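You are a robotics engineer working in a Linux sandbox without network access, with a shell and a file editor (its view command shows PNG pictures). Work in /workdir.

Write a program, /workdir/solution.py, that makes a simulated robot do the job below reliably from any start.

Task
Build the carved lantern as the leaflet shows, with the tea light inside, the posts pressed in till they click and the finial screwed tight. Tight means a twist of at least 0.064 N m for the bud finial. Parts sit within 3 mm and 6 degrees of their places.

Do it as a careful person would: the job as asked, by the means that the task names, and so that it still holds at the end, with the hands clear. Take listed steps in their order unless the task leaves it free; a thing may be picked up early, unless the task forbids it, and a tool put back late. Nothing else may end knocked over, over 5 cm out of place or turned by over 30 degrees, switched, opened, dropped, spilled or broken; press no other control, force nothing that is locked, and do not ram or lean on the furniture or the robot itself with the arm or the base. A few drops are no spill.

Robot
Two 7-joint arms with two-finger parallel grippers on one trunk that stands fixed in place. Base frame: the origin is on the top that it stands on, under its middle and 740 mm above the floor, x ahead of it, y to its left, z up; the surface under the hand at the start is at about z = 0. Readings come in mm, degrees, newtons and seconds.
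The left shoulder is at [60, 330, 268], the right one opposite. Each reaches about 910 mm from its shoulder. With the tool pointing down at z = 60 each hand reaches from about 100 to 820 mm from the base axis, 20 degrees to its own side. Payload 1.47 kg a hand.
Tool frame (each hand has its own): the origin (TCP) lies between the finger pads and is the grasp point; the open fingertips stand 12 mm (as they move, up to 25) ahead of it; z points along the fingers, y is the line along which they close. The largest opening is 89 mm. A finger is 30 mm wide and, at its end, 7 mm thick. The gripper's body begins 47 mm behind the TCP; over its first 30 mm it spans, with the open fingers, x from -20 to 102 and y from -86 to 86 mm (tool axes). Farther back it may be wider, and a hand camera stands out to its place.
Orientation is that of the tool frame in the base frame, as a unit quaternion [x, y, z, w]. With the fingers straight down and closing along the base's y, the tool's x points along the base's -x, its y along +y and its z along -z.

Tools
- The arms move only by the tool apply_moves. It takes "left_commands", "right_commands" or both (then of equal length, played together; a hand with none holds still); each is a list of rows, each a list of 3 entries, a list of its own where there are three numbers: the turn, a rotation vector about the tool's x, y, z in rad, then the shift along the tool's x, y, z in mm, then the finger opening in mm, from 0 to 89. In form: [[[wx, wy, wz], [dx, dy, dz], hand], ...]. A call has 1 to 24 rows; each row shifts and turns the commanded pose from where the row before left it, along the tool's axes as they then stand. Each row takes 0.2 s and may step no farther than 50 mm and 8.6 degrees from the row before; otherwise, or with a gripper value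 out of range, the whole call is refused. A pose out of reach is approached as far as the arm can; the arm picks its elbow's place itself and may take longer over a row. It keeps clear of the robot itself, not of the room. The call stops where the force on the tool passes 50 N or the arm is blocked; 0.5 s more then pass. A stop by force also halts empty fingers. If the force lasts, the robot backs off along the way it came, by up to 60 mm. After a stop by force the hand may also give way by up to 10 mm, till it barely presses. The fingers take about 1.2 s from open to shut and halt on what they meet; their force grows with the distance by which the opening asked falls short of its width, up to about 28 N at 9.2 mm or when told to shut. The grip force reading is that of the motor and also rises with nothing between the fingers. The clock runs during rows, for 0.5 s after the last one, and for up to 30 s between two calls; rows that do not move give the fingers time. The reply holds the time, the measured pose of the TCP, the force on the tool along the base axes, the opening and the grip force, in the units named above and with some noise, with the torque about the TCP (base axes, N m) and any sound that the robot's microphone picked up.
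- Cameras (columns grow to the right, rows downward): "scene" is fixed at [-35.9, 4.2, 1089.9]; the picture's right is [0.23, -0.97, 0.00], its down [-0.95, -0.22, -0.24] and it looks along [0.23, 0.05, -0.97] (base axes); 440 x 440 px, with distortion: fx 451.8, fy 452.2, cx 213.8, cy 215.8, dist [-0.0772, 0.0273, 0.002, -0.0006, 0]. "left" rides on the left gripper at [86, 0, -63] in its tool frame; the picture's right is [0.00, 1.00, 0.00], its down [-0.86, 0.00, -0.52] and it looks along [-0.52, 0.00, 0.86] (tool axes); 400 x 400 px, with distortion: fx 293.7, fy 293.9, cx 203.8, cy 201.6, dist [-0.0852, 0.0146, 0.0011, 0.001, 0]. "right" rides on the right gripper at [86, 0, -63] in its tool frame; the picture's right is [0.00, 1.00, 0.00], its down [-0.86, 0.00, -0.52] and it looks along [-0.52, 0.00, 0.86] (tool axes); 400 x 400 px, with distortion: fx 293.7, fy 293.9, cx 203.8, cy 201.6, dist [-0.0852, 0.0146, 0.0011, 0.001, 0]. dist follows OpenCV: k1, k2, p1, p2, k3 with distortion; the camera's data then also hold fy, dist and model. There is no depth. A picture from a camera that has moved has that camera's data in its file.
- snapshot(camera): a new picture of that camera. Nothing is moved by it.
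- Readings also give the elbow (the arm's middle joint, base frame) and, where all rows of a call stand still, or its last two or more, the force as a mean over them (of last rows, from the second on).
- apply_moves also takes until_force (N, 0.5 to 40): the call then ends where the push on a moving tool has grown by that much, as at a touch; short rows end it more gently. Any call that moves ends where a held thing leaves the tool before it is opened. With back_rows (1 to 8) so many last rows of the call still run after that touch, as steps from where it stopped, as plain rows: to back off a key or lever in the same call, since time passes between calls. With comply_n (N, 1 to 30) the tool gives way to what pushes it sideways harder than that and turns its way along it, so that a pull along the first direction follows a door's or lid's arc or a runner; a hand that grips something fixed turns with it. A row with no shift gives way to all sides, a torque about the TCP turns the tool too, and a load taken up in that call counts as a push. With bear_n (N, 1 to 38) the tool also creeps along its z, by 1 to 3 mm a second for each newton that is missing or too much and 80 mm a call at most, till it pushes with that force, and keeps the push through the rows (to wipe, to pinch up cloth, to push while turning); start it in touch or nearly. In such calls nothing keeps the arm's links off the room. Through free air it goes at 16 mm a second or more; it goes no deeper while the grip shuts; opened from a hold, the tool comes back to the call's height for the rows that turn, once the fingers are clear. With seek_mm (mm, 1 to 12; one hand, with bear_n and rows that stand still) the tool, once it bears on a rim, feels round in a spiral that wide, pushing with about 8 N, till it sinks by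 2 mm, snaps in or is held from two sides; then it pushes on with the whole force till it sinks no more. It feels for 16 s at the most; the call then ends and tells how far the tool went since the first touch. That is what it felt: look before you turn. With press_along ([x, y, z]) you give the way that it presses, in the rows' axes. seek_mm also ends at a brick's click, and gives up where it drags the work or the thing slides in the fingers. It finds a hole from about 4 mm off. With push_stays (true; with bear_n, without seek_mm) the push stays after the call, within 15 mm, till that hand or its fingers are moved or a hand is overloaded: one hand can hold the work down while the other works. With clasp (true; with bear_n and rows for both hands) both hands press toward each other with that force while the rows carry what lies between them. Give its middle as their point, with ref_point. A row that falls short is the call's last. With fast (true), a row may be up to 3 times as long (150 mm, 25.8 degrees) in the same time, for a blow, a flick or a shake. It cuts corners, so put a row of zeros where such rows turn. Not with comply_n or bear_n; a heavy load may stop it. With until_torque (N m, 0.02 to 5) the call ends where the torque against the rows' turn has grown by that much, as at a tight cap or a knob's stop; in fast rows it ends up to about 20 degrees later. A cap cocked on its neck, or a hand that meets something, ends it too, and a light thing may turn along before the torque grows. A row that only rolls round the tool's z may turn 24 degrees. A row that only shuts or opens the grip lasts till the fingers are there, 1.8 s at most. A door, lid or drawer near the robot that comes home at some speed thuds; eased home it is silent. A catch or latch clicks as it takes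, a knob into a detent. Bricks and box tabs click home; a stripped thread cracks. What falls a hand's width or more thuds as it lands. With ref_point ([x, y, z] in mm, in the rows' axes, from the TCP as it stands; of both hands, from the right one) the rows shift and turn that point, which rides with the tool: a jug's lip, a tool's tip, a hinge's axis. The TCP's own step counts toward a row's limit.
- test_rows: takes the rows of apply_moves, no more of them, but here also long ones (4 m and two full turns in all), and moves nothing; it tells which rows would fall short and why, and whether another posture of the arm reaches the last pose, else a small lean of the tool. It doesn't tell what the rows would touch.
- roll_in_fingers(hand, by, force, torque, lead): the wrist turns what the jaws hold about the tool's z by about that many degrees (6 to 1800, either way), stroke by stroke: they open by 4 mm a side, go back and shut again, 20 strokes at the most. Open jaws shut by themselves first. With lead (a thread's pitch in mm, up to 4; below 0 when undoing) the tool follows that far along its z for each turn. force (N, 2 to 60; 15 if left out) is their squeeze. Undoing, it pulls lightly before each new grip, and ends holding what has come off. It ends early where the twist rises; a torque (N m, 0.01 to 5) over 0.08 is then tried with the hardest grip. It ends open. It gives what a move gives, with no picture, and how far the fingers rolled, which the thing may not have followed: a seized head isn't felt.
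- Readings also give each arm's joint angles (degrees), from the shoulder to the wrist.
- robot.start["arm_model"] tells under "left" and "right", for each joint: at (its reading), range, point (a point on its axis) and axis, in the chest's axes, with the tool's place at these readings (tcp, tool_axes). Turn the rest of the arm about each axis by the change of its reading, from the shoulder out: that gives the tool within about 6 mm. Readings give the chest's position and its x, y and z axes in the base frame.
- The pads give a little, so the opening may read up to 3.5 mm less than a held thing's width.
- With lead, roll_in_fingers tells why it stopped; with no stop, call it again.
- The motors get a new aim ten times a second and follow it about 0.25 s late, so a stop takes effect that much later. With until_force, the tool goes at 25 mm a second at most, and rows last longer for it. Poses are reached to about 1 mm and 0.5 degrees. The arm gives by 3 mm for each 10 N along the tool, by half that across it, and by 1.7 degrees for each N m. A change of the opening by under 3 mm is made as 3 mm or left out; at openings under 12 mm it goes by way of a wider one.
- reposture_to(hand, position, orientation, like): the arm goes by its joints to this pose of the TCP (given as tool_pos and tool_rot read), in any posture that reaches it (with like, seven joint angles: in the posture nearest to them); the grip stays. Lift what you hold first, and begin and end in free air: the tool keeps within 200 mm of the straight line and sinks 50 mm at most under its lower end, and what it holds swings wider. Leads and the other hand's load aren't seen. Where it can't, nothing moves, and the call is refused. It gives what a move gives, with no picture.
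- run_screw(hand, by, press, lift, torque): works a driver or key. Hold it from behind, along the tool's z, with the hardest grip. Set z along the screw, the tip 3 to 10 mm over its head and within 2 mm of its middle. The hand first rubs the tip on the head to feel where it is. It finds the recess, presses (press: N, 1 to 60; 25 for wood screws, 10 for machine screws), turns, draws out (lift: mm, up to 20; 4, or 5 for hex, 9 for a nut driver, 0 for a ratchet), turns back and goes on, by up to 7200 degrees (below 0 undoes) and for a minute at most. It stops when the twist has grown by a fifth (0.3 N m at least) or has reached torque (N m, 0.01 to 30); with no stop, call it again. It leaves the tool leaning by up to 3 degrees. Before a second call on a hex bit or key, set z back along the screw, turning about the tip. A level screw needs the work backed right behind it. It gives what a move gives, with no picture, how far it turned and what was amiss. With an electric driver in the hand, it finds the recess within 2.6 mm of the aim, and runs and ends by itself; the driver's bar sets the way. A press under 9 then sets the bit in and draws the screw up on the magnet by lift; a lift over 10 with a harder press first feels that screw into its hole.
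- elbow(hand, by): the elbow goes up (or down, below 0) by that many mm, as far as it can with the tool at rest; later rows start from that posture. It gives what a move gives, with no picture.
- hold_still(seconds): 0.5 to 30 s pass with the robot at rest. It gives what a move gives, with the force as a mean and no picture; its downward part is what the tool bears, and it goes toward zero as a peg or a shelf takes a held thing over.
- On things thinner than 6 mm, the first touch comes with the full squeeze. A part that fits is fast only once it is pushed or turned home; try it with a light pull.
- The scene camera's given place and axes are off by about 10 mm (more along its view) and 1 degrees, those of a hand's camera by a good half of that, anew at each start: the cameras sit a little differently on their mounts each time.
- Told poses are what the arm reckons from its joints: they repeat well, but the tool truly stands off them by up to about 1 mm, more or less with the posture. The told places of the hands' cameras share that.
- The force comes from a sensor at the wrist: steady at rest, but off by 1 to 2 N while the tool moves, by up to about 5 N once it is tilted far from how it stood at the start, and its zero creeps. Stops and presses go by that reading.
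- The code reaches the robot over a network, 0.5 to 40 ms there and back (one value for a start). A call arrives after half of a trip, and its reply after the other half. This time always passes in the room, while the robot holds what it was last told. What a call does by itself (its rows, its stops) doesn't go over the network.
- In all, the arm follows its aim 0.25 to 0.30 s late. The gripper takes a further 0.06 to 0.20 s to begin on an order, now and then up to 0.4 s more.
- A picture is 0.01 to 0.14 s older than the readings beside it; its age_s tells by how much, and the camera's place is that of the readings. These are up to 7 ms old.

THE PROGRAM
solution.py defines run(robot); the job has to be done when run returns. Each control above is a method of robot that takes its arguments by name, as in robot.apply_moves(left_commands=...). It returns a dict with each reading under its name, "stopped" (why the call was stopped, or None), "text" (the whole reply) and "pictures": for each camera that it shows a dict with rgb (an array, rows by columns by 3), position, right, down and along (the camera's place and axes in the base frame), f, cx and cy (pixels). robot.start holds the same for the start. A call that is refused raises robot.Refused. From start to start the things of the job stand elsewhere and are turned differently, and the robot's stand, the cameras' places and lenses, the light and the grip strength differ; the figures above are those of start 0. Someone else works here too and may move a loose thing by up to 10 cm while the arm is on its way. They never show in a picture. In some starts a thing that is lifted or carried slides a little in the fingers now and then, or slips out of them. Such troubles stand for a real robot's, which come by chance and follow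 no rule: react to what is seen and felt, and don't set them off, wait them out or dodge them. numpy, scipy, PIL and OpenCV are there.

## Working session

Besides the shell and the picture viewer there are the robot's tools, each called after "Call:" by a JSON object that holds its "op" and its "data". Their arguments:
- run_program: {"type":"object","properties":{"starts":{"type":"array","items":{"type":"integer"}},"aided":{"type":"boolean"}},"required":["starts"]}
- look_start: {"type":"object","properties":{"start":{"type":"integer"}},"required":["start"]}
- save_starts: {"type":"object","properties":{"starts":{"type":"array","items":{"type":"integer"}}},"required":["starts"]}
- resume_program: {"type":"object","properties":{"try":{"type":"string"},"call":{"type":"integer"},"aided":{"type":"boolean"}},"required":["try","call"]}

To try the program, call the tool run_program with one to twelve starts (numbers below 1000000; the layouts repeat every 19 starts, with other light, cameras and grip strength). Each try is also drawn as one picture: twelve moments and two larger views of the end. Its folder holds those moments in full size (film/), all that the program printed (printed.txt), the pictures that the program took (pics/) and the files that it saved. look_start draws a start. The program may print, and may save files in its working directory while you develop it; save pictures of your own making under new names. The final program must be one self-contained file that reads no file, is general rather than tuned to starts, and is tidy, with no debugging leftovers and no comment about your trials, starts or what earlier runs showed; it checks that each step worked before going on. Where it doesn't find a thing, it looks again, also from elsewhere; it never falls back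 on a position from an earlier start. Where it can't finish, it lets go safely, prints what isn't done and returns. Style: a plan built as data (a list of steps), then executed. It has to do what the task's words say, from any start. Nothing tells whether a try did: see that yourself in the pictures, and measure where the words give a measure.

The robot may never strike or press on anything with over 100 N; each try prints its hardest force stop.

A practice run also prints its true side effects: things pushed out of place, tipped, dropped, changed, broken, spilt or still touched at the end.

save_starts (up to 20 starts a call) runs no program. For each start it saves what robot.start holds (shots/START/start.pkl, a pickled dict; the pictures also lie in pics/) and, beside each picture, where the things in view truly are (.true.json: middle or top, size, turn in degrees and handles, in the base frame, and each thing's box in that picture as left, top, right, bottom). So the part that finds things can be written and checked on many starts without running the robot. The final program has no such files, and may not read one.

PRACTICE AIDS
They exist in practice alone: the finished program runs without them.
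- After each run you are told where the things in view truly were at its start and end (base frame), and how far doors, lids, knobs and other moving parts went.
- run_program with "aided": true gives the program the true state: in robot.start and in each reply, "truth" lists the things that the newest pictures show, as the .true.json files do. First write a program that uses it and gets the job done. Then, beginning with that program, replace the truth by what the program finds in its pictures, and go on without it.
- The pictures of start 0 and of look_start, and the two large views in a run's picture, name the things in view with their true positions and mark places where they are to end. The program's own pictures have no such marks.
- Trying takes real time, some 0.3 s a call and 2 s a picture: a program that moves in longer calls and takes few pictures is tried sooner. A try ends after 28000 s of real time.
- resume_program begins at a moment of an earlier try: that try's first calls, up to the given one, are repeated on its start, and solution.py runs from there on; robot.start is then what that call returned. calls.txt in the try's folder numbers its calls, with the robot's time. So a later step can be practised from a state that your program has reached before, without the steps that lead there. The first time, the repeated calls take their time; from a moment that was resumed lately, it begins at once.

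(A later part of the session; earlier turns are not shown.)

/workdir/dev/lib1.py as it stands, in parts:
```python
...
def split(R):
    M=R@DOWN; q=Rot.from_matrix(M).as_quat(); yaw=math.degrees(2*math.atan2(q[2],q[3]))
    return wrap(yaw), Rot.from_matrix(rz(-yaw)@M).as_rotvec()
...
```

```bash
cd /workdir; cat src/i_job.py
```

```text
# ---------------------------------------------------------------- the job

STEEP = (-60, -45, -30, 30, 45, 60)
FOOTWARD, EITHER_WAY = ((30, 45), (0, -20)), ((0, -20, 20, 40, 55),) * 2


def from_above(point, yaws, opening, width, back, pitches=(0, -15, 15)):
    """Grips of a standing part, with the lowest corner of the fingertips at the point's height."""
    def tool(yaw, pitch):
        aside = 9.0 * (abs(pitch) > 25)
        rise = (15 - aside) * abs(math.sin(math.radians(pitch)))
        return pose(point) @ tool_at((0, 0, rise), yaw, pitch) @ at(math.copysign(aside, pitch), 0, -fingertip(width))

    return [Grip(tool(yaw, pitch), opening, width, back) for yaw in yaws for pitch in pitches]


def from_below(z, opening, width):
    """Grips of an upturned part, with the fingertips at z along its axis."""
    grips = from_above((0, 0, -z), [0], opening, width, 55, (0, -20, 20, -45, 45))
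    return [grip._replace(pose=DOWN @ grip.pose) for grip in grips]


def deepest(radius, width, slant, aside):
    """A slanting tool's place against a point at the height radius, with the fingertips as low as the table allows."""
    sine, cosine = math.sin(math.radians(slant)), math.cos(math.radians(slant))
    depth = (radius - 1.5 - 15 * abs(sine) + aside * sine) / cosine
    return at(-aside, 0, np.clip(depth, 3.0, 12.5) - fingertip(width))


def from_side(z, radius, width, pitches, foot=0.0, lean=0.0):
    """Grips across a part that lies with its axis at the height radius. It is stood up leaning on its foot's rim."""
    def tool(pitch, slant):
        aside = math.copysign(5.0, slant) * (abs(slant) > 15)
        return tool_at((0, 0, z), 0, pitch) @ deepest(radius, width, slant, aside)

    return [Grip(tool(side * pitch, side * (90 - pitch)), width + 16, width, 55,
                 lean=at(-side * foot) @ pitched(-side * lean) @ at(side * foot))
            for side in (1, -1) for pitch in pitches]


def anyhow(z, radius, widths):
    """Rough grips of a lying part. widths: of the part, for each angle by which the hand is turned against it."""
    return [Grip(tool_at((0, 0, z), 0, 90) @ at(yaw=yaw) @ pitched(-slant) @ deepest(radius, width, slant, aside),
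                 width + 13, width, 55, 4 + abs(width - widths[0]))
            for turn, width in widths.items() for yaw in {turn, 180 - turn, 180 + turn, -turn % 360}
            for slant in steps(60, 15) for aside in (0, -9, 9)]


def crosswise(heights, depth, opening, width, pitches):
    """Grips across a fallen part, at heights along its axis and with the fingertips at that depth under it.

    pitches: those with the camera toward its top, and those with the camera toward its foot.
    """
    return [grip._replace(pose=pose((0, 0, z), (0, 90, 0)) @ grip.pose) for z in heights for yaw in (0, 1)
            for grip in from_above((0, 0, -depth), [180 * yaw], opening, width, 55, pitches[yaw])]


def all_round(seat):
    return [at(yaw=yaw) @ seat for yaw in (0, 90, 180, 270)]


CUP_FITTING = Fitting(from_above((0, 0, 8), [0], 65, 47, 55), [at(z=20)], Entry(6, 2.5, (4, 8), 0),
                      from_above((0, 0, 3), [0], 65, 47, 55, STEEP) + from_side(9, 24, 47, [90]),
                      from_below(11, 65, 47), anyhow(9, 24, {0: 47, 90: 18}))
LIGHT_FITTING = Fitting(from_above((0, 0, 11.6), [0], 55, 38, 60), [at(z=30)], Entry(8, 2.5, (4, 8), 0),
                        from_above((0, 0, 3), [0], 55, 38, 60, STEEP) + from_side(10, 19, 38, (70, 90, 110)),
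                        from_below(10.5, 55, 38), anyhow(10, 19, {0: 38, 25: 43, 60: 41, 90: 37}))
FRAME_FITTING = Fitting(from_above((0, 46.25, 2.5), [0, 180], 58, 29.5, 60), [at(z=134)], Entry(11, 4.5, (8, 15), 60),
                        from_above((0, 46.25, 2.5), [0, 180], 50, 29.5, 60, STEEP))
ROOF_FITTING = Fitting(from_above((0, 0, 46.7), [45], 55, 23.5, 60), [at(z=140.5)], Entry(7.5, 2.5, (8, 15), 70),
                       from_above((0, 0, 46.7), [45], 45, 23.5, 60, STEEP), from_below(6.5, 76, 61))
POST_FITTING = Fitting(from_above((0, 0, 81), [0], 42, 22, 65), all_round(at(PITCH, PITCH, BASE_TOP - TENON)),
                       Entry(16, 10, (6,), 0),
                       under=crosswise((30, 42, 54), 9, 31, 22, FOOTWARD) + crosswise([-2], 9, 21, 12, ([], [0])),
                       rough=crosswise(range(25, 120, 15), 9, 31, 22, EITHER_WAY)
                       + crosswise([-2], 9, 21, 12, ([0], [0])))
PANEL_FITTING = Fitting(from_above((0, 0, 67), [90], 36, 6, 58), all_round(at(PITCH, 0, BASE_TOP)),
                        Entry(109, 103, (5, 12), 0),
                        under=crosswise((20, 45), 7, WIDEST, 78, FOOTWARD) + crosswise((20, 45), 1.8, WIDEST, 78, ([], [0]))
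                        + [Grip(along((0, 12 + fingertip(6), 38), (1, 0, 0), (0, -1, 0)), 24, 6, 55)],
                        rough=crosswise(range(8, 100, 15), 7, WIDEST, 78, EITHER_WAY)
                        + crosswise(range(8, 100, 15), 1.8, WIDEST, 78, ([0], [0])))
FINIAL_FITTING = Fitting(from_above((0, 0, 3), [0], 55, 29, 60, [0]), [at(z=NECK_TOP)], Entry(12, 8.3, (3,), 0),
                         from_above((0, 0, 3), [0], 45, 29, 60, STEEP)
                         + from_side(22, 14.5, 29, (45, 54, 60, 70, 90, 110, 135), 12, 18) + from_side(22, 7, 29, [90]),
                         rough=anyhow(22, 14.5, {0: 29, 35: 35, 50: 40, 90: 44}))
PRESSABLE = 10.0                # a post or a panel that stands no higher than this above its seat is pushed home
THREAD_PITCH = 1.0
SNUG, TIGHT = 0.07, 0.1         # N m; the second has a margin over the 0.064 N m that count as tight


class Job(Handling):
    """The steps of building the lantern."""

    def bring(self, parts, fitting, support):
        """Take one of the parts and lower it into a free seat. Returns the hand, the seat and the height left."""
        before = support[0].pose
        places = [before @ seat for seat in fitting.seats]
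        loose = [part for part in parts if part.seat is None and not part.racked]
        move = self.fetch(loose or [part for part in parts if part.racked], fitting,
                          vacant(places, self.things) or vacant(places, self.lantern))
        seat = inv(before) @ move.goal
        return move.hand, seat, self.offer(move.hand, support, seat, fitting.entry)

    def join(self, part, seat):
        part.seat, part.pose = seat, self.base.pose @ seat
        self.lantern.append(part)

    def fit(self, parts, fitting, allowance=SEATED):
        """Put one of the parts in its place on the lantern, and see that it stands no higher than allowed."""
        hand, seat, left = self.bring(parts, fitting, self.lantern)
        part = hand.load
        if left > SLIDE_ROOM:
            hand.line(hand.lifted(fitting.entry.entry + 10 - left), 8)
            raise Failed(f"the {part.name} jams")
        self.let_go(hand, hand.hold.width + 16)
        part.pose = self.base.pose @ seat
        hand.line(hand.aim @ at(z=-hand.hold.back), 15)
        left = self.rise(hand, part)
        print("RISE", part.name, left)  # dev
        if left == math.inf:
            raise Moved(part)
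        if left > allowance:
            part.pose = at(z=left) @ part.pose
            raise Failed(f"the {part.name} is not seated")
        self.join(part, seat)

    def feel(self, part, top):
        """Touch the top of a fitted part with the shut fingertips. Returns how far it stands above its seat."""
        hand, level = self.busy, part.pose[2, 3] + top + fingertip(0)
        hand.grip(0)
        if lean_of(hand.aim @ DOWN) > 25:
            hand.line(hand.lifted(55))
        hand.line(tool_at((*part.pose[:2, 3], level + 16), twist_and_swing(hand.aim)[0]))
        if not hand.lower(22, 3):
            hand.line(hand.lifted(25))
            raise Moved(part)
        print("touch", hand.tool[2, 3] - level)  # dev
        return hand.tool[2, 3] - level

    def click(self):
        """Press the newest post home."""
        hand = self.busy
        for force in (26, 32, 38):
            self.feel(self.lantern[-1], POST_LENGTH)
            hand.lower(16, force, 1.0)
            hand.line(hand.lifted(25), 8)
            if "snap" in hand.heard or "click" in hand.heard:
                return
        raise Failed("the post did not click")

    def press(self):
        """Feel whether the newest panel stands on the base, and push it down if it doesn't."""
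        hand = self.busy
        for force in (6, 12, 18, 18):
            left = self.feel(self.lantern[-1], PANEL_HEIGHT)
            if left > SEATED:
                hand.lower(16, force, 1.0)
            hand.line(hand.lifted(25), 8)
            if left <= SEATED:
                return
        raise Failed("the panel does not go right down")

    def ready_finial(self):
        """Stand the finial up before the growing lantern hems it in, if there is room for that by now."""
        if self.finial.pose is None or lean_of(self.finial.pose) > 45:
            seat = self.base.pose @ ROOF_FITTING.seats[0] @ FINIAL_FITTING.seats[0]
            with contextlib.suppress(NoWay):
                self.fetch([self.finial], FINIAL_FITTING, [seat], ready_only=True)
        if self.busy.load:
            raise Failed("there is no place to set the finial down")

    def straddle(self):
        """Bring the open fingers down round the finial on its stud."""
        hand, spot = self.busy, carry(self.finial.pose, (0, 0, 35))
        goal, hand.opening = tool_at(spot, hand.outward(spot)), 44
        self.travel(hand, at(z=55) @ goal)
        self.sight(hand, hand.look(), [part for part in self.lantern if part is not self.finial], 6)
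        self.finial.pose = self.base.pose @ self.finial.seat
        goal = placed(goal, carry(self.finial.pose, (0, 0, 35)))
        if hand.ease(goal, 4):
            hand.line(at(z=55) @ goal)
            raise Moved(self.finial)

    def screw_on(self):
        """Put the finial on the roof's stud and turn it down until the twist rises."""
        finial = self.finial
        if finial.seat is None:
            hand, seat, left = self.bring([finial], FINIAL_FITTING, [self.roof])
            if left > FINIAL_FITTING.entry.inside:
                raise Failed("the finial is not on the stud")
            seat, self.base.pose = self.roof.seat @ seat, self.roof.pose @ inv(self.roof.seat)
            self.join(finial, seat)
            hand.load = None
        else:
            self.straddle()
            if self.rise(self.busy, finial) == math.inf:
                self.lantern.remove(finial)
                finial.seat = None
                raise Moved(finial)
        hand = self.busy
        for _ in range(4):
            reply = hand.call("roll_in_fingers", hand=hand.side, by=1080, lead=THREAD_PITCH, torque=SNUG)
            hand.aim, hand.opening = hand.tool, 44
            level = max(hand.tool[2, 3], finial.pose[2, 3] + 33)
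            hand.line(tool_at((*finial.pose[:2, 3], level), twist_and_swing(hand.aim)[0]))
            if reply["stopped"]:
                break
        hand.line(hand.lifted(55), 15)
        left = self.feel(finial, FINIAL_LENGTH)
        hand.line(hand.lifted(25), 8)
        if left > SEATED:
            raise Failed("the finial is not screwed down")

    def tighten(self):
        """Twist the finial a degree at a time until the wrist shows that it is tight."""
        hand = self.busy
        self.straddle()
        zero = hand.twist()
        hand.grip(0)
        for _ in range(40):
            hand.play([hand.aim @ at(yaw=1.0)])
            twist = hand.twist() - zero
            if twist >= TIGHT:
                break
        hand.grip(44)
        drift = hand.twist() - zero
        print("twist", twist, drift)  # dev
        hand.line(hand.lifted(55), 15)
        if twist - max(drift, 0) < (TIGHT + SNUG) / 2:
            raise Failed("the finial is not tight")

    # ------------------------------------------------------------ setbacks

    def recover(self, trouble):
        """Find out how things stand after a step has failed."""
        hand, thing = self.busy, self.busy.load
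        if isinstance(trouble, (Short, Blocked)):
            self.tried[hand.side] += 8 * self.tried[hand.side][-1:]
        if isinstance(trouble, Slipped):
            hand.load = None
            hand.look()  # dev
            hand.grip(hand.hold.width + 16)
            hand.line(hand.raised(hand.aim, min(hand.aim[2, 3] + 60, HIGH)))
            self.locate(thing, hand.tool[:2, 3])
        if isinstance(trouble, Moved):
            if trouble.thing.seat is not None:
                self.locate_lantern()
            elif not trouble.thing.racked and trouble.thing not in self.racks:
                self.locate(trouble.thing, trouble.thing.pose[:2, 3])
        if isinstance(trouble, NoWay):
            self.review()
        if hand.load:
            self.use(hand)
        if hand.load and type(trouble) is Failed:
            self.put_away()

    def put_away(self):
        self.set_down(self.busy, self.plan_aside(self.busy.load, []).goal)

    def withdraw(self):
        """Put down what a hand still holds, and take both hands out of the way."""
        hand, thing = self.busy, self.busy.load
        with contextlib.suppress(Failed, hand.robot.Refused):
            if thing and not hand.empty:
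                self.put_away()
        with contextlib.suppress(Failed, hand.robot.Refused):
            if hand.load and not hand.empty:
                hand.lower(HIGH, 3, 15)
                self.let_go(hand, hand.hold.opening)
        hand.load = None
        for hand in sorted(self.hands, key=lambda h: h is not self.busy):
            with contextlib.suppress(Failed, hand.robot.Refused):
                self.park(hand)


# ---------------------------------------------------------------- the plan

Step = namedtuple("Step", "text action arguments")
ATTEMPTS = 8


def make_plan(job):
    ordinals = "first", "second", "third", "fourth"
    plan = [Step("look over the table", job.survey, ()),
            Step("put the cup in the base", job.fit, ([job.cup], CUP_FITTING)),
            Step("put the tea light in the cup", job.fit, ([job.light], LIGHT_FITTING))]
    for nth in ordinals:
        plan += [Step("get the finial ready", job.ready_finial, ()),
                 Step(f"put the {nth} post in the base", job.fit, (job.posts, POST_FITTING, PRESSABLE)),
                 Step(f"press the {nth} post till it clicks", job.click, ())]
    for nth in ordinals:
        plan += [Step(f"slide the {nth} panel into its grooves", job.fit, (job.panels, PANEL_FITTING, PRESSABLE)),
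                 Step(f"see that the {nth} panel is right down", job.press, ())]
    return plan + [Step("put the top frame on the posts", job.fit, ([job.frame], FRAME_FITTING)),
                   Step("put the roof on the frame", job.fit, ([job.roof], ROOF_FITTING)),
                   Step("screw the finial on", job.screw_on, ()),
                   Step("twist the finial tight", job.tighten, ())]


def carry_out(job, step):
    job.tried.clear()
    for attempt in range(1, ATTEMPTS + 1):
        try:
            return step.action(*step.arguments)
        except Failed as trouble:
            if attempt == ATTEMPTS:
                raise
            print(f"Trying again to {step.text}: {trouble}.")
            with contextlib.suppress(Failed):
                job.recover(trouble)


def run(robot):
    job = Job(robot)
    plan = make_plan(job)
    for number, step in enumerate(plan):
        try:
            carry_out(job, step)
        except (Failed, robot.Refused) as trouble:
            print(f"Stopped: {trouble}. Not done: {'; '.join(left.text for left in plan[number:])}.")
            break
    else:
        print("The lantern is built.")
    job.withdraw()
```

```bash
cd /workdir; cat src/g_bench.py; cat src/d_hand.py
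```

```text
# ---------------------------------------------------------------- the table with all that is on it

SURVEY_SPOTS = ((200, 10, 50), (400, 90, 0), (400, 360, 0), (260, 520, 0))      # x, y and wrist turn, left hand
OTHER_SPOTS = ((300, 0, -40), (480, 220, 40), (230, 210, -40), (480, 480, -40), (130, 560, 0))
SURVEY_HEIGHT = 470.0

POLE = joined(turned((55, 0), (55, 40), count=12), block((-50, 55), (-35, 35), (0, 85)),
              turned((26, 0), (26, 1200), count=12))
COLUMNS = [moved(turned((58, 0), (58, 330), count=12), at(*axis)) for axis in SHOULDERS.values()]
UNSEEN = [block((-500, 1000), (660 * side, 1500 * side), (0, 270)) for side in (1, -1)]
FIXTURES = joined(POLE, *COLUMNS, *UNSEEN).solids


def lying(middle, height):
    """The pose of a part on its side, with the middle of its axis at that height over the origin."""
    return pose((middle, 0, height), (0, -90, 0))


def racked(rack, part, z):
    return joined(rack, *[moved(part, at(slot, 0, z)) for slot in RACK_SLOTS])


def vacant(places, things):
    """Those of the places at which none of the things stands."""
    taken = np.array([thing.pose[:3, 3] for thing in things if thing.pose is not None])
    return [place for place in places if norm(taken - place[:3, 3], axis=1).min() > 3]


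class Bench:
    """The hands, the things of the job and what is known of their places."""

    def __init__(self, robot):
        readings = dict(robot.start)
        self.hands = [Hand(robot, readings, side) for side in ("left", "right")]
        self.busy = min(self.hands, key=lambda hand: hand.sign * hand.aim[1, 3])
        self.base = Thing("base", joined(BASE, opening(circle(24.5, BASE_TOP, 36))), REDWOOD)
        self.base.seat = np.eye(4)
        self.cup = Thing("cup", CUP, BRASS, 0, (np.eye(4), lying(9, 24)))
        self.light = Thing("tea light", LIGHT, WAX, 0, (np.eye(4), lying(10, 19)))
        self.frame = Thing("top frame", FRAME, REDWOOD)
        self.roof = Thing("roof", ROOF, DARK_WOOD)
        self.finial = Thing("finial", FINIAL, GILT, 0, (lying(22.5, 14.5), np.eye(4)))
        self.post_rack = Thing("post rack", racked(POST_RACK, POST, POST_FOOT), PALE_WOOD, 180)
        self.panel_rack = Thing("panel rack", racked(PANEL_RACK, PANEL, PANEL_FOOT), PALE_WOOD, 180)
        self.posts = [Thing("post", POST, REDWOOD, 90, (lying(POST_LENGTH / 2, 11),), self.post_rack)
                      for _ in RACK_SLOTS]
        self.panels = [Thing("panel", PANEL, PALE_WOOD, 180, (lying(PANEL_HEIGHT / 2, 3),), self.panel_rack)
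                       for _ in RACK_SLOTS]
        for panel in self.panels:
            panel.ends.append(at(z=PANEL_HEIGHT) @ DOWN)
        self.slots = {}                 # for each rack, the poses of the parts in it
        self.racks = self.post_rack, self.panel_rack
        self.lantern = [self.base]      # the parts that are put together, in their order
        self.things = [self.base, self.frame, self.roof, self.panel_rack, self.post_rack, self.cup, self.light,
                       self.finial, *self.posts, *self.panels]
        self.scenery = []               # bodies for whatever else is on the table
        self.spots = []                 # places where something can be set down
        self.tried = defaultdict(list)  # for each hand, the poses that it has tried in the present step

    def solids(self, *but):
        """The bodies of all things whose places are known, but those named."""
        return [body for thing in self.things if thing.pose is not None and thing not in but
                for body in moved(thing.shape, thing.pose).solids]

    def free_slots(self, thing):
        """The poses at which the thing could stand in its rack."""
        return vacant([thing.rack.pose @ slot for slot in self.slots.get(thing.rack, ())], self.things)

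    def park(self, hand):
        if norm(hand.aim[:3, 3] - hand.home[:3, 3]) > 10:
            hand.go(hand.home, HIGH)
            if not hand.poised(exactly=True):
                hand.unwind(hand.home)

    def other(self, hand):
        return self.hands[hand is self.hands[0]]

    def use(self, hand):
        """Make room for this hand."""
        self.park(self.other(hand))
        self.busy = hand

    def look_down(self, hand, spot, twist=0.0):
        """A picture straight down on a spot of the table, in a list that is empty if the hand can't get there."""
        tool = hand.facing((*spot, 0), hand.outward((*spot, 0)) + twist * hand.sign, 31, SURVEY_HEIGHT)
        self.use(hand)
        return [hand.look()] if hand.visit(tool, HIGH) else []

    def overview(self, spots):
        """Pictures of the whole table, by each hand on its own side."""
        views = []
        for hand in sorted(self.hands, key=lambda h: h is not self.busy):
            for x, y, twist in spots[::-1 if hand.sign * hand.aim[1, 3] > 400 else 1]:
                views += self.look_down(hand, (x, y * hand.sign), twist)
        return views

    def lookouts(self, spot=None):
        """Sets of pictures in which to look for something: first from around the spot, then all over the table."""
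        if spot is not None:
            spot = np.clip(spot, (170, -520), (520, 520))
            hand = min(self.hands, key=lambda h: abs(norm(h.shoulder - spot) - 380) + 1000 * bool(h.load))
            hand.opening, around = 0, at(*spot, 0, hand.outward((*spot, 0)))
            yield [view for turn, twist in ((-90, -60), (180, 0), (90, 60), (0, 60))
                   for view in self.look_down(hand, (around @ at(yaw=turn) @ at(125))[:2, 3], twist * hand.sign)]
        for spots in SURVEY_SPOTS, OTHER_SPOTS:
            yield self.overview(spots)

    def spot_in(self, views, thing):
        """The best fit of a loose thing in the views, or None."""
        others = self.solids(thing)
        flat = find(views, thing, thing.rests, others)
        fits = [] if flat is None else [refine(views, thing.shape, flat, (0.01,) * 6, others)]
        for slot in self.free_slots(thing):
            start = search(views, thing.shape, slot, (0, 0, 0, 0, steps(8, 1), 0), others)
            fits.append(refine(views, thing.shape, start, (0.5, 0.5, 0.3, 0.5, 1, 0.5), others))
        print("flat", [(round(fit.score, 2), fit.count) for fit in fits])  # dev
        if not any(fit.score > 0.75 for fit in fits):
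            kin = self.solids(thing, *[other for other in self.things if other.colour is not thing.colour])
            astray = find_astray(views, thing, others, kin + self.scenery + FIXTURES)
            fits += [astray] if astray and not any(thing.matches(fit.pose, astray.pose) for fit in fits) else []
        return max(filter(merit, fits), key=merit, default=None)

    def locate(self, thing, spot=None):
        """Find a loose thing anew, beginning at the spot. What shows faintly or far from there is looked at again."""
        thing.pose, fits = None, []
        for views in self.lookouts(spot):
            fit = self.spot_in(views, thing)
            if fit and (spot is None or norm(fit.pose[:2, 3] - spot) > 170):
                fit = self.spot_in(next(self.lookouts(fit.pose[:2, 3])), thing)
            fits += [fit] if fit else []
            if fit and fit.score > 0.58:
                break
        if not fits:
            raise Failed(f"the {thing.name} is nowhere to be seen")
        fit = max(fits, key=lambda fit: fit.score)
        sunk = carry(fit.pose, thing.shape.edges[:, :3])[:, 2].min()
        thing.pose = min((at(z=-sunk * (sunk < 2)) @ fit.pose @ end for end in thing.ends), key=lean_of)
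        print("located", thing.name, carry(thing.pose, (0, 0, thing.shape.edges[:, 2].max() / 2)).round(), round(lean_of(thing.pose)), round(fit.score, 2), fit.count)  # dev

    def locate_lantern(self):
        """Find the lantern anew, near where it stood."""
        parts = self.lantern
        shape = joined(*[moved(part.shape, part.seat) for part in parts])
        for views in self.lookouts(self.base.pose[:2, 3]):
            views = sorted(views, key=lambda view: norm(view.eye - self.base.pose[:3, 3]))[:2]
            others = self.solids(*parts)
            grid = (steps(114, 3), steps(114, 3), 0, 0, 0, steps(45, 3))
            fit = settle(views, shape, search(views[:1], shape, self.base.pose, grid, others), others, 4, 4)
            print("lantern", coords(fit.pose), fit.score, fit.count)  # dev
            if fit.score > 0.5:
                for part in parts:
                    part.pose = fit.pose @ part.seat
                return
        raise Failed("the lantern is nowhere to be seen")

    def find_all(self, things, views, lookouts):
        """Find the things in the views, adding more views for as long as one of them is missing."""
        for more in itertools.chain([[]], lookouts):
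            views += more
            for thing in things:
                thing.pose = find(views, thing, thing.rests[:1], self.solids(thing))
            missing = [thing.name for thing in things if thing.pose is None]
            if not missing:
                return
        raise Failed(f"the {missing[0]} is nowhere to be seen")

    def review(self):
        """Look over the table afresh, for the loose things and for whatever else is on it."""
        views = self.overview(SURVEY_SPOTS)
        for thing in self.things:
            if thing.pose is not None and thing.seat is None and not thing.racked and thing not in self.racks:
                if refine(views, thing.shape, thing.pose, (2,) * 6, self.solids(thing)).score < 0.45:
                    self.locate(thing, thing.pose[:2, 3])
        self.scenery, self.spots = scenery(views, self.solids() + FIXTURES)

    def survey(self):
        """Find the base, calibrate both cameras on it, and find everything else."""
        views, lookouts = [], self.lookouts()
        for thing in self.things:
            thing.pose = None
        self.find_all([self.base], views, lookouts)
        for rack in self.racks:
            rack.pose = find(views, rack, rack.rests, ())
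        for hand in sorted(self.hands, key=lambda h: h is not self.busy):
            self.use(hand)
            self.base.pose = calibrate(hand, self.base.pose, self.solids(self.base))
        self.find_all([self.frame, self.roof, *self.racks, self.cup, self.light, self.finial], views, lookouts)
        for rack, shape, parts, z in ((self.post_rack, POST_RACK, self.posts, POST_FOOT),
                                      (self.panel_rack, PANEL_RACK, self.panels, PANEL_FOOT)):
            rack.pose = settle(views, rack.shape, rack.pose, self.solids(rack), 3, 2).pose
            rack.shape, self.slots[rack] = shape, [at(slot, 0, z) for slot in RACK_SLOTS]
            for part, slot in zip(parts, self.slots[rack]):
                part.pose, part.racked = rack.pose @ slot, True
        self.scenery, self.spots = scenery(views, self.solids() + FIXTURES)

# ---------------------------------------------------------------- the hands

def twist_and_swing(tool):
    """A tool's orientation as its yaw and the rotation vector by which it then leans."""
    upright = tool @ DOWN
    _, _, z, w = Rotation.from_matrix(upright[:3, :3]).as_quat()
    yaw = wrap(math.degrees(2 * math.atan2(z, w)))
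    return yaw, coords(at(yaw=-yaw) @ upright)[3:]


def tool_at(position, yaw, pitch=0.0, roll=0.0):
    """A tool pointing down; at yaw 0 its camera is on the -x side, and a pitch above 0 lifts the camera."""
    return placed(at(yaw=yaw) @ pose(turn=(roll, pitch, 0)) @ DOWN, position)


SHOULDER_HEIGHT = 268.0
UPPER_ARM, FOREARM = 293 + 52.5j, 342.5 - 77.5j     # length along the link's axis, and offset across it
FOLDED, STRETCH = 148.0, 635.0      # how near to the shoulder and how far from it the wrist's centre may be
WIDEST = 89.0                       # of the fingers' opening
HIGH = 330.0                        # a tool at this height passes over everything
PARKED = 130.0                      # the bearing at which an idle arm is out of the other's way
FRONT = 590.0                       # on its way, the arm stays behind this x unless its goal lies beyond

COLUMN = 100.0                      # a load keeps this far from the axis of either arm's column
SHOULDERS = {"left": np.array([60.0, 330.0]), "right": np.array([60.0, -330.0])}

# span: from the shoulder to the wrist's centre; elbow: its height; wrist, forearm: the poses of those links.
Posture = namedtuple("Posture", "joints span elbow wrist forearm")


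def easy(posture):
    """Whether the posture keeps well within the joints' ranges."""
    roll, bend, turn = posture.joints[4:]
    return FOLDED < posture.span < STRETCH and abs(roll) < min(100, 45 + 2 * bend) and bend < 160 and abs(turn) < 152


def off_columns(shape, frame):
    """The shift that takes a thing at this pose clear of the arms' columns."""
    points = carry(frame, shape.edges[:, :3])[:, :2]
    return np.r_[sum(max(COLUMN - norm(points - axis, axis=1).min(), 0) * unit(points.mean(axis=0) - axis)
                     for axis in SHOULDERS.values()), 0]


class Hand:
    """One arm with its gripper and camera."""

    def __init__(self, robot, readings, side):
        self.robot, self.readings, self.side = robot, readings, side
        self.sign = 1 if side == "left" else -1
        self.shoulder = SHOULDERS[side]
        self.home = at(*self.shoulder, 0, PARKED * self.sign) @ tool_at((540, 0, HIGH), 180)
        self.mount = MOUNT
        self.opening = WIDEST
        self.aim = self.tool
        self.heard = ""
        self.load = None                # the thing that it holds
        self.hold = None                # the grip by which it took that thing
        self.held = None                # that thing's pose in the tool frame

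    def read(self, name):
        return np.array(self.readings[f"{self.side}_{name}"], float)

    @property
    def tool(self):
        return pose(self.read("tool_pos"), Rotation.from_quat(self.read("tool_rot")).as_rotvec(degrees=True))

    @property
    def width(self):
        return float(self.read("gripper_width"))

    @property
    def empty(self):
        return self.width < 2.5

    @property
    def hang(self):
        """About how far the load hangs below the tool."""
        return 0.0 if self.load is None else norm(self.held[:3, 3])

    def call(self, control, **arguments):
        reply = getattr(self.robot, control)(**arguments)
        self.readings.update(reply)
        self.heard += " ".join(line for line in reply["text"].splitlines() if line.startswith("heard"))
        return reply

    def look(self):
        return View(self.robot.snapshot(camera=self.side)["pictures"][self.side], self)

    def posture(self, tool):
        """The plain posture that gives the tool this pose: elbow up, and the wrist bent forward.

        The wrist's centre lies on a circle round the tool's axis, where the wrist's hinge is square to the forearm.
        Points of the arm's upright plane are complex numbers: height, and distance outward.
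        """
        axis, up = tool[:3, 2], np.array([0.0, 0.0, 1.0])
        aside = circle(1, 0, 120) @ tool[:3, :3].T
        centre = tool[:3, 3] - WRIST_BACK * axis + WRIST_ASIDE * aside
        offset = centre - (*self.shoulder, SHOULDER_HEIGHT)
        outward, line = unit(offset * (1, 1, 0)), offset[:, 2] + 1j * norm(offset[:, :2], axis=1)
        upper, lower, span = abs(UPPER_ARM), abs(FOREARM), abs(line)
        cosine = np.clip((upper ** 2 + span ** 2 - lower ** 2) / (2 * upper * span), -1, 1)
        elbow = upper * line / span * np.exp(-1j * np.arccos(cosine))
        lean, slope = np.angle(elbow / UPPER_ARM), np.angle((line - elbow) / FOREARM)
        forearm = outward * np.sin(slope)[:, None] + up * np.cos(slope)[:, None]
        level, hinge = np.cross(up, outward), np.cross(axis, aside)
        roll = np.arctan2((np.cross(level, hinge) * forearm).sum(1), (level * hinge).sum(1))
        skew = (forearm * hinge).sum(1)
        bend = np.arctan2((np.cross(forearm, axis) * hinge).sum(1), forearm @ axis)
        joints = np.degrees([np.arctan2(outward[:, 1], outward[:, 0]), lean, 0 * lean, (slope - lean) % math.tau,
                             roll, bend, np.linspace(math.pi, -math.pi, len(aside), endpoint=False)]).T
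        joints[:, ::2] *= -self.sign
        k = np.argmin(np.abs(roll) + 10 * (bend < -0.4) + 100 * (skew * np.roll(skew, 1) > 0))
        return Posture(joints[k], span[k], SHOULDER_HEIGHT + elbow[k].real,
                       along(centre[k], hinge[k], axis), along(centre[k], level[k], forearm[k]))

    def bent(self, tool):
        """How far the wrist's joints are from their middles at this pose, in degrees; far more if it isn't easy."""
        posture = self.posture(tool)
        return abs(posture.joints[4]) + abs(posture.joints[6]) + 500 * (not easy(posture))

    def can_hold(self, goal):
        """Whether the arm comes down easily to this pose of the tool."""
        return self.elbow_room(goal) > 0 and easy(self.posture(goal)) and all(
            easy(self.posture(self.raised(goal, height))) for height in (goal[2, 3] + 70, HIGH))

    def elbow_room(self, tool):
        """How far the hand and the wrist stay from the other arm's shoulder while that arm is parked."""
        other = at(*self.shoulder * (1, -1), 0, -PARKED * self.sign)
        points = carry(inv(other), np.vstack([carry(tool, hand_points(50)), self.arm(tool)]))[:, :2]
        return norm((np.abs(points) - (60, 122)).clip(min=0), axis=1).min()

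    def poised(self, exactly=False):
        """Whether the arm stands in about its plain posture."""
        plain = self.posture(self.aim)
        off = np.abs(self.read("joint angles") - plain.joints)
        limits = (12, 25, 45, 45) if exactly else (180, 75, 45, 45)
        return (off[::2] < limits).all() and self.read("elbow")[2] > plain.elbow - 60

    def feasible(self, tool):
        """The pose, shifted as far as is needed to reach it and to keep the load off the columns."""
        if self.load:
            tool = pose(off_columns(self.load.shape, tool @ self.held)) @ tool
        for _ in range(20):
            excess = self.posture(tool).span - STRETCH
            if excess < 0:
                break
            tool = pose((*((excess + 1) * unit(self.shoulder - tool[:2, 3])), 0)) @ tool
        return tool

    def raised(self, tool, height):
        return self.feasible(placed(tool, (*tool[:2, 3], max(height, tool[2, 3]))))

    def arm(self, tool):
        """Points on the wrist and the forearm."""
        posture = self.posture(tool)
        return np.vstack([carry(posture.wrist, WRIST), carry(posture.forearm, SLEEVE)])

    def outline(self, tool):
        """Points on the hand and its load."""
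        if self.load is None:
            return carry(tool, hand_points(round(self.opening)))
        load = carry(self.held, self.load.shape.edges[::3, :3])
        return carry(tool, np.vstack([hand_points(round(self.width)), load]))

    def front(self, tool):
        """How far ahead of the robot the hand and the wrist reach."""
        return max(self.outline(tool)[:, 0].max(), self.arm(tool)[:, 0].max())

    def polar(self, tool):
        """Distance and bearing from the shoulder, and the wrist's turn from 'camera outward'."""
        offset = tool[:2, 3] - self.shoulder
        bearing = math.degrees(math.atan2(offset[1], offset[0]))
        return norm(offset), bearing, wrap(twist_and_swing(tool)[0] - bearing + 180)

    def rows(self, poses):
        moves = [coords(inv(a) @ b) for a, b in zip([self.aim] + poses, poses)]
        return [[np.radians(m[3:]).tolist(), m[:3].tolist(), float(self.opening)] for m in moves]

    def play(self, poses, **options):
        """Run through the poses. Returns why the arm stopped, or None."""
        for first in range(0, len(poses), 24):
            part, start = poses[first:first + 24], self.aim
            stopped = self.call("apply_moves", **{self.side + "_commands": self.rows(part)}, **options)["stopped"]
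            self.aim = part[-1]
            if stopped:
                way = unit(self.aim[:3, 3] - start[:3, 3])
                halt = placed(self.aim, start[:3, 3] + way * (way @ (self.tool[:3, 3] - start[:3, 3])))
                off = coords(inv(halt) @ self.tool)
                self.aim = halt if norm(off[:3]) < 3 and norm(off[3:]) < 2 else self.tool
            if self.load and (self.empty or "left the tool" in (stopped or "")):
                raise Slipped(self.load)
            if stopped:
                return stopped
        return None

    def arrive(self, stopped):
        """Check that the tool got to where it was sent, giving it a moment more if it lags."""
        for last in (False, True):
            off = coords(inv(self.aim) @ self.tool)
            if not stopped and norm(off[:3]) < 4 and norm(off[3:]) < 3:
                self.aim = self.aim @ pose(0.35 * off[:3], 0.35 * off[3:])
                return
            if not (stopped or last):
                self.call("hold_still", seconds=0.5)
        self.aim = self.tool
        if stopped:
            raise Blocked(f"the {self.side} arm has met something")
        raise Short(f"the {self.side} hand does not get to where it is needed")

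    def move(self, poses):
        """Run through the poses in free air. Where that fails, back off along them."""
        way = [self.aim] + poses
        try:
            self.arrive(self.play(poses))
        except (Short, Blocked):
            nearest = np.argmin([norm(coords(inv(tool) @ self.aim) * (1, 1, 1, 5, 5, 5)) for tool in way])
            self.play(self.straight(way[max(nearest - 2, 0)]))
            raise

    def straight(self, goal, step=40.0, start=None):
        start = self.aim if start is None else start
        turn = coords(inv(start) @ goal)[3:]
        shift = goal[:3, 3] - start[:3, 3]
        count = max(1, math.ceil(norm(shift) / step), math.ceil(norm(turn) / 8))
        return [placed(start @ pose(turn=turn * k / count), start[:3, 3] + shift * k / count)
                for k in range(1, count + 1)]

    def arc(self, goal, start=None):
        """Poses on a way round the shoulder that keeps the wrist off the ends of its range."""
        start = self.aim if start is None else start
        ends = np.array([np.r_[self.polar(t), t[2, 3], twist_and_swing(t)[1]] for t in (start, goal)])
        wrist = self.sign * self.read("joint angles")[6]
        limit = max(FRONT, self.front(start), self.front(goal))
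        if abs(ends[0, 2]) > 140 and abs(wrist) > 100:
            ends[0, 2] = wrist + wrap(ends[0, 2] - wrist)
        for count in itertools.count(1):
            poses = []
            for radius, bearing, twist, z, *swing in np.linspace(*ends, count + 1):
                spot = at(*self.shoulder, z, bearing) @ at(radius)
                tool = self.feasible(spot @ at(yaw=twist - 180) @ pose(turn=swing) @ DOWN)
                poses.append(at(min(limit - self.front(tool), 0)) @ tool)
            moves = np.array([coords(inv(a) @ b) for a, b in zip(poses, poses[1:])])
            if norm(moves[:, :3], axis=1).max() < 42 and norm(moves[:, 3:], axis=1).max() < 8.3:
                return poses[1:]

    def across(self, goal, height):
        """Poses that go up to the height, and across to the place over the goal."""
        up = self.raised(self.aim, height)
        return self.straight(up) + self.arc(self.raised(goal, height), up)

    def sweep(self, goal, height):
        """Go up to the height and over the goal, keeping the elbow up. Returns whether it got there."""
        poses = self.across(goal, height)
        with contextlib.suppress(Short):
            for first in range(0, len(poses), 8):
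                self.move(poses[first:first + 8])
                for _ in range(3):
                    if self.read("elbow")[2] < self.posture(self.aim).elbow - 25:
                        self.call("elbow", hand=self.side, by=300)
            return True
        return False

    def unwind(self, goal):
        """Go by the joints, high above the table, to the plain posture over the goal. Returns whether it got there."""
        height = HIGH + self.hang
        over = self.raised(goal, height)
        with contextlib.suppress(Short, self.robot.Refused):
            self.line(self.raised(self.aim, height))
            reply = self.call("reposture_to", hand=self.side, position=over[:3, 3].tolist(),
                              orientation=Rotation.from_matrix(over[:3, :3]).as_quat().tolist(),
                              like=self.posture(over).joints.tolist())
            self.aim = over
            self.arrive(reply["stopped"])
            return True
        print("unwind refused")  # dev
        return False

    def go(self, goal, height, exactly=False):
        """Go up to the height, across and down to the goal, unwinding the arm on the way if it needs that."""
        if not (self.sweep(goal, height) and self.poised(exactly) or self.unwind(goal)):
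            aside = at(*self.shoulder, 0, 60 * self.sign) @ tool_at((450, 0, HIGH), 180)
            self.sweep(aside, max(height, HIGH + self.hang))
            self.unwind(aside)
            self.sweep(goal, max(height, HIGH + self.hang))
        over = self.raised(goal, height)
        self.move(self.straight(over) + self.straight(goal, start=over))

    def visit(self, goal, height):
        """Go to the goal if the arm can. Returns whether it is there."""
        with contextlib.suppress(Short):
            if self.can_hold(goal):
                far = norm(goal[:3, 3] - self.aim[:3, 3]) > 280
                self.go(goal, max(height, HIGH * far) + self.hang)
                return True
        return False

    def line(self, goal, step=40.0):
        self.move(self.straight(goal, step))

    def lifted(self, by):
        return at(z=by) @ self.aim

    def grip(self, width):
        self.opening = min(width, WIDEST)
        self.play([self.aim])

    def ease(self, goal, force, step=5.0):
        """Go slowly to the goal, or until the push has grown by the force. Returns whether it touched."""
        return self.play(self.straight(goal, step), until_force=force) is not None

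    def lower(self, by, force, step=2.0):
        return self.ease(self.lifted(-by), force, step)

    def bear(self, force, **options):
        """Creep downward until the tool pushes with that force."""
        self.play([self.aim] * 4, bear_n=force, press_along=(-self.aim[2, :3]).tolist(), **options)
        self.aim = self.tool if options else self.lifted(self.tool[2, 3] - self.aim[2, 3])

    def twist(self):
        """The torque on the resting tool about the vertical."""
        self.call("hold_still", seconds=1.0)
        return self.read("ft_torque")[2]

    def facing(self, target, yaw, pitch, distance, aside=(0.0, 0.0)):
        """The tool's pose from which the camera sees the target at that distance."""
        tool = tool_at((0, 0, 0), yaw, pitch)
        return placed(tool, np.asarray(target, float) - carry(tool @ self.mount, (*aside, distance)))

    def outward(self, position):
        """The yaw at which the camera is on the side away from the shoulder."""
        return self.polar(pose(position))[1] + 180
```

```bash
cd /workdir/dev; cat lg.sh; ./lg.sh 40 12 395 490 170 | tail -90
```

```text
#!/bin/bash
# lg.sh RUN START FROM TO [width]: log lines between two calls
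f=/workdir/runs/$(printf %03d $((10#$1)))_start$2/log.txt
awk -v a=$3 -v b=$4 '/^[0-9]+ /{n=$1} n>=a && n<=b' $f | sed -E "s/ T\[[^]]*\]//; s/ +/ /g; s/\[ /[/g; s/ ?\]/]/g; s/ apply//; s/hand out of reach, approached as far as the arm can/OOR/; s/until_force/uf/; s/'(hardest press|stops so far)[^']*',? ?//g; s/'position'.*'like'/like/; s/([0-9]\.[0-9][0-9])[0-9]+/\1/g; s/<<run_path[^ ]* object at [^ ]*/LOAD/; s/every row is in reach/ok/; s/^([0-9]+) t[0-9.]+/\1/" | grep -v -E '^ ?(slide|at \[)|^Trying' | cut -c1-${5:-230}
446 snap right # 78
sight post follow [-0.4 -0.32 0.07 0. 0. -0.19] 0.83 166 | [-1.1 -0.32 0. 0. 0. -0.33] 0.86 171 
447 r [312.4 -360.7 74.5] y179.7 [0.06 -20.04] F[-0.2, -0.9, -0.4] w30.8 g0.0 J[-37 -11 32 154 4 56 -9] el564 
448 r [296.2 -360.4 31.2] y179.7 [0.06 -20.15] F[0.0, -0.7, -0.4] w30.8 g0.1 J[-37 -4 32 158 1 46 -6] el564 {'uf': 5} 
449 snap right # 79
sight post follow [-0.66 0.13 0.21 0. 0. -0.1] 0.89 178 | [-1.25 0.12 0.06 0. 0. -0.14] 0.84 168 
450 r [296.5 -360.4 31.2] y179.9 [-0.09 -19.92] F[0.1, -0.7, -0.6] w22.0 g26.9 J[-37 -5 32 158 1 46 -6] el564 
451 r [296.6 -360.5 56.3] y-180.0 [-0.12 -19.92] F[-0.4, -1.0, -1.3] w22.0 g26.7 J[-36 -10 31 158 4 51 -9] el564 
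452 r [296.8 -360.2 218.7] y179.9 [-0.09 -19.92] F[-0.3, -0.8, -1.1] w22.0 g27.2 J[-34 -31 24 143 8 86 -16] el543 
453 r [296.9 -359.5 73.3] y-180.0 [0. -19.92] F[-0.2, -0.9, -0.9] w22.0 g27.2 J[-36 -14 31 157 6 55 -11] el563 
454 snap right # 80
load [0.02 0.06 -0.05 0.01 -0.05 0.09] 0.89 147
455 r [296.8 -360.1 34.7] y179.9 [-0.09 -19.92] F[-0.4, -0.8, -0.7] w22.0 g26.6 J[-37 -6 32 158 2 46 -7] el564 {'uf': 4} 
456 r [296.9 -359.8 31.2] y179.9 [-0.09 -19.92] F[-0.2, -0.4, -0.4] w22.0 g26.7 J[-37 -5 32 158 1 46 -6] el564 {'uf': 2} ['TOUCH']
set down [0.43 -0.65 -0.07 -0.22 -0.05 0.07]
457 r [296.8 -359.8 31.2] y179.9 [-0.09 -19.92] F[-0.3, -0.5, -0.8] w31.1 g0.0 J[-37 -5 32 158 1 46 -6] el564 
458 r [315.2 -359.4 82.9] y179.9 [-0.09 -19.92] F[-0.2, -0.5, -0.7] w31.1 g0.1 J[-35 -12 31 153 5 57 -10] el564 
459 snap right # 81
sight post follow [0.11 -0.49 -0.01 0. 0. -0.13] 0.86 171 | [0.2 -0.52 0.01 0. 0. -0.19] 0.85 169 
== state 459 locate
460 r [300.6 -329.4 335.] y176.1 [0.18 -12.05] F[0.0, -0.8, -0.6] w0.0 g20.9 J[-34 -40 22 129 11 100 -13] el524 
461 r [167.5 -235.3 364.8] y152.1 [-0.23 31.25] F[0.0, -0.2, -0.2] w0.0 g20.5 J[-26 -105 22 144 21 108 14] el240 
462 elbow r [168. -235.5 365.1] y152.2 [-0.03 31.07] F[0.5, -0.2, -0.6] w0.0 g20.8 J[75 -65 9 143 -23 110 100] el437 {'by': 300} ['right OOR: row 1']
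463 r [167.7 -235.6 365.1] y152.2 [0.09 31.1] F[0.2, -0.2, -0.6] w0.0 g20.7 J[75 -65 9 143 -23 110 99] el437 
464 snap right # 82
465 r [257.5 -396.6 364.7] y165.2 [-0.11 30.61] F[-0.5, -0.2, -0.5] w0.0 g21.4 J[79 -97 -9 147 -49 122 65] el283 
466 elbow r [257.1 -397.4 365.5] y165.0 [0.05 30.66] F[0.3, -0.5, -0.6] w0.0 g21.4 J[3 -84 -8 154 -16 80 14] el350 {'by': 300} ['right OOR: row 1']
467 r [257.1 -397.4 365.5] y165.0 [0.04 30.77] F[0.3, -0.6, -0.7] w0.0 g20.5 J[3 -84 -8 154 -16 80 14] el349 
468 snap right # 83
469 r [106.1 -492.9 365.4] y178.1 [0.18 31.33] F[0.4, -0.5, -0.2] w0.0 g21.1 J[0 -104 -25 141 -26 108 -15] el242 
470 elbow r [105.9 -492.6 365.5] y178.0 [0.15 31.22] F[0.2, -0.7, -0.5] w0.0 g21.3 J[-106 -60 -7 142 25 106 -102] el460 {'by': 300} ['right OOR: row 1']
471 r [105.7 -492.5 365.7] y178.0 [0.15 31.22] F[0.1, -0.7, -0.6] w0.0 g20.7 J[-106 -60 -7 142 25 106 -102] el460 
472 snap right # 84
find post [173.36 -359.61 11. 127.22 -0.12 127.22] 0.72 0.54 0.23
flat [(np.float64(0.64), 436), (0.0, 0), (0.0, 0), (0.0, 0), (0.0, 0)]
 gathered [3.72 3.44 3.34 3.19 3. 2.91 2.65 2.38 1.84 0.4]
 astray [246. -361. 15.] 92 0.71 510 2 True 0.85
 astray [240. -361. 14.] 86 0.62 456 -1 True 0.85
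 astray [246. -363. 15.] 92 0.6 396 0 True 0.85
 astray [240. -363. 15.] 88 0.54 377 0 True 0.85
 astray [246. -361. 15.] 89 0.69 483 2 True 0.85
 astray [240. -359. 14.] 91 0.53 336 0 True 0.85
 astray [240. -361. 14.] 91 0.62 434 2 True 0.85
 astray [237. -361. 14.] 91 0.55 382 1 True 0.85
 astray [236. -363. 15.] 91 0.58 373 1 True 0.85
 astray [236. -363. 15.] 87 0.54 326 -1 True 0.85
 astray [239. -363. 14.] 90 0.59 389 0 True 0.85
 astray [237. -366. 11.] 79 0.32 230 -11 True 0.85
 astray [237. -362. -1.] 0 0.24 158 -75 True 1.0
 astray [236. -361. -2.] 180 0.24 144 -64 True 1.0
 astray [243. -365. 11.] 0 0.26 169 -62 True 1.0
 astray [246. -361. -3.] 180 0.25 140 -64 True 1.0
 astray [241. -371. -3.] 0 0.22 135 -76 True 1.0
 astray [236. -362. 2.] 180 0.33 189 -60 True 1.0
 astray [246. -361. 14.] 91 0.74 521 2 True 0.85
 astray [247. -360. 11.] 90 0.68 462 -1 True 1.0
 astray [240. -361. 16.] 88 0.59 442 3 True 0.85
 astray [240. -360. 11.] 90 0.6 414 -1 True 1.0
 astray [240. -361. 14.] 89 0.65 455 1 True 0.85
 astray [240. -360. 11.] 90 0.6 411 -1 True 1.0
 astray [246. -361. 13.] 92 0.74 531 1 True 0.85
 astray [247. -360. 11.] 90 0.68 465 -1 True 1.0
 astray [246. -361. 15.] 91 0.74 519 2 True 0.85
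 astray [247. -360. 11.] 90 0.69 468 -1 True 1.0
 astray [240. -361. 15.] 89 0.61 442 3 True 0.85
 astray [240. -360. 11.] 90 0.61 415 -1 True 1.0
located post [241. -360. 11.] 90 0.64 436
 loc post ([241.0, -360.0, 11.0], 90) true [([241.0, -360.0, 11.0], 90)] 3 pics
plan post right 5.51 [-6. -9. -0. 164. -1. 45. -6.] [-6. -9. -0. 164. -1. 45. -6.]
473 r [271.7 -389.8 219.5] y179.9 [0.01 -14.01] F[-0.3, -0.8, -0.7] w30.8 g0.0 J[-95 -84 52 145 40 110 -71] el333 
474 elbow r [271.3 -390.8 219.5] y179.8 [0.14 -13.78] F[-0.3, -0.6, -0.7] w30.8 g0.1 J[-20 -39 6 150 0 82 -16] el528 {'by': 300} ['right OOR: row 1']
475 r [285.5 -359.6 198.9] y179.9 [0.14 -20.28] F[-0.1, -0.4, -0.6] w30.8 g0.0 J[-19 -30 12 147 3 82 -10] el547 
476 r [285. -360.2 329.8] y179.8 [0.16 -19.92] F[-0.5, -0.8, -0.9] w30.8 g0.0 J[-18 -32 9 128 1 104 -11] el543 
477 repos r [286.2 -359.9 330.3] y179.9 [0.02 -20.04] F[-0.1, -0.4, -0.9] w30.8 g0.1 J[-5 -31 0 127 -2 104 -5] el545 {like: [-5.23, -31.48, -0.0, 127.25, -1.98, 104.15, -
478 r [285.8 -360. 82.1] y179.8 [0.04 -20.39] F[-0.5, -0.7, -0.7] w30.8 g0.1 J[-5 -16 -1 158 -3 58 -4] el564 
479 snap right # 85
sight post follow [0.9 -0.96 -0.07 0. 0. -0.05] 0.82 161 | [1.31 -1.04 0.03 0. 0. 0.01] 0.87 170 SHIFT
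480 r [284.1 -360.7 75.4] y179.8 [0.16 -20.04] F[-0.1, -0.7, -0.6] w30.8 g0.1 J[-5 -15 -1 159 -3 56 -4] el565 
481 r [274.6 -360.8 47.6] y179.8 [0.16 -20.04] F[-0.1, -0.4, -0.8] w30.8 g0.1 J[-5 -11 -1 162 -3 49 -4] el566 {'uf': 5} ['TOUCH']
482 r [287.2 -360.9 82.8] y179.8 [0.16 -20.04] F[-0.3, -0.9, -1.2] w30.8 g0.0 J[-5 -16 -1 158 -3 58 -4] el564 
! c482 s13 put the fourth post in: the post is not where it was
== state 482 locate
483 r [278.4 -336.7 334.] y176.5 [-0.05 -13.68] F[-0.4, -0.8, -0.8] w7.7 g26.8 J[-5 -39 2 131 1 101 0] el529 
484 r [170.5 -236. 365.2] y151.3 [-0.29 31.07] F[-0.2, -0.7, -0.9] w7.7 g26.5 J[-4 -95 26 145 12 101 34] el291 
485 elbow r [170.1 -236.2 365.2] y151.3 [-0.21 31.21] F[0.0, -0.4, -0.7] w7.7 g26.9 J[90 -63 3 142 -27 115 111] el446 {'by': 300} ['right OOR: row 1']
486 r [171. -236.1 365.1] y151.6 [-0.19 31.07] F[-0.1, -0.6, -1.1] w7.7 g26.6 J[91 -64 2 142 -28 116 111] el445 
487 snap right # 86
488 r [259.1 -397.1 365.1] y165.2 [0.05 31.14] F[0.1, -0.3, -0.8] w7.7 g27.2 J[95 -99 -6 145 -51 134 75] el274 
489 elbow r [259. -397.2 365.3] y165.2 [0.07 31.] F[0.3, -0.4, -1.1] w7.7 g26.7 J[2 -84 -7 154 -15 80 12] el351 {'by': 300} ['right OOR: row 1']
490 r [258.9 -397. 365.5] y165.1 [0.04 31.02] F[0.1, -0.3, -1.1] w7.7 g27.4 J[2 -84 -7 154 -15 80 13] el351 
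```

```bash
cd /workdir; grep -n "SHIFT" src/*.py dev/full.py | head; ls runs/040_start12/pics | tail -30 | head -12; python3 - <<'E'
import cv2,glob
fs=sorted(glob.glob('/workdir/runs/040_start12/pics/*.png'))
print(len(fs))
sel=[f for f in fs if any(f.split('/')[-1].startswith(p) for p in ('079','081','085','086'))]
print(sel)
import numpy as np
ims=[cv2.imread(f) for f in sel]
ims=[cv2.resize(i,(500,500)) for i in ims]
cv2.imwrite('/workdir/out/a.png',np.hstack(ims))
E
```

```text
src/c_view.py:198:    print("   follow", coords(inv(frame) @ stayed.pose), round(stayed.score, 2), stayed.count, "|", coords(inv(frame) @ shifted.pose), round(shifted.score, 2), shifted.count, "SHIFT" * bool(better(shifted, stayed)))  # dev
780_left.json
780_left.png
791_right.json
791_right.png
795_right.json
795_right.png
798_right.json
798_right.png
802_right.json
802_right.png
808_right.json
808_right.png
150
['/workdir/runs/040_start12/pics/081_left.png', '/workdir/runs/040_start12/pics/085_left.png']
```

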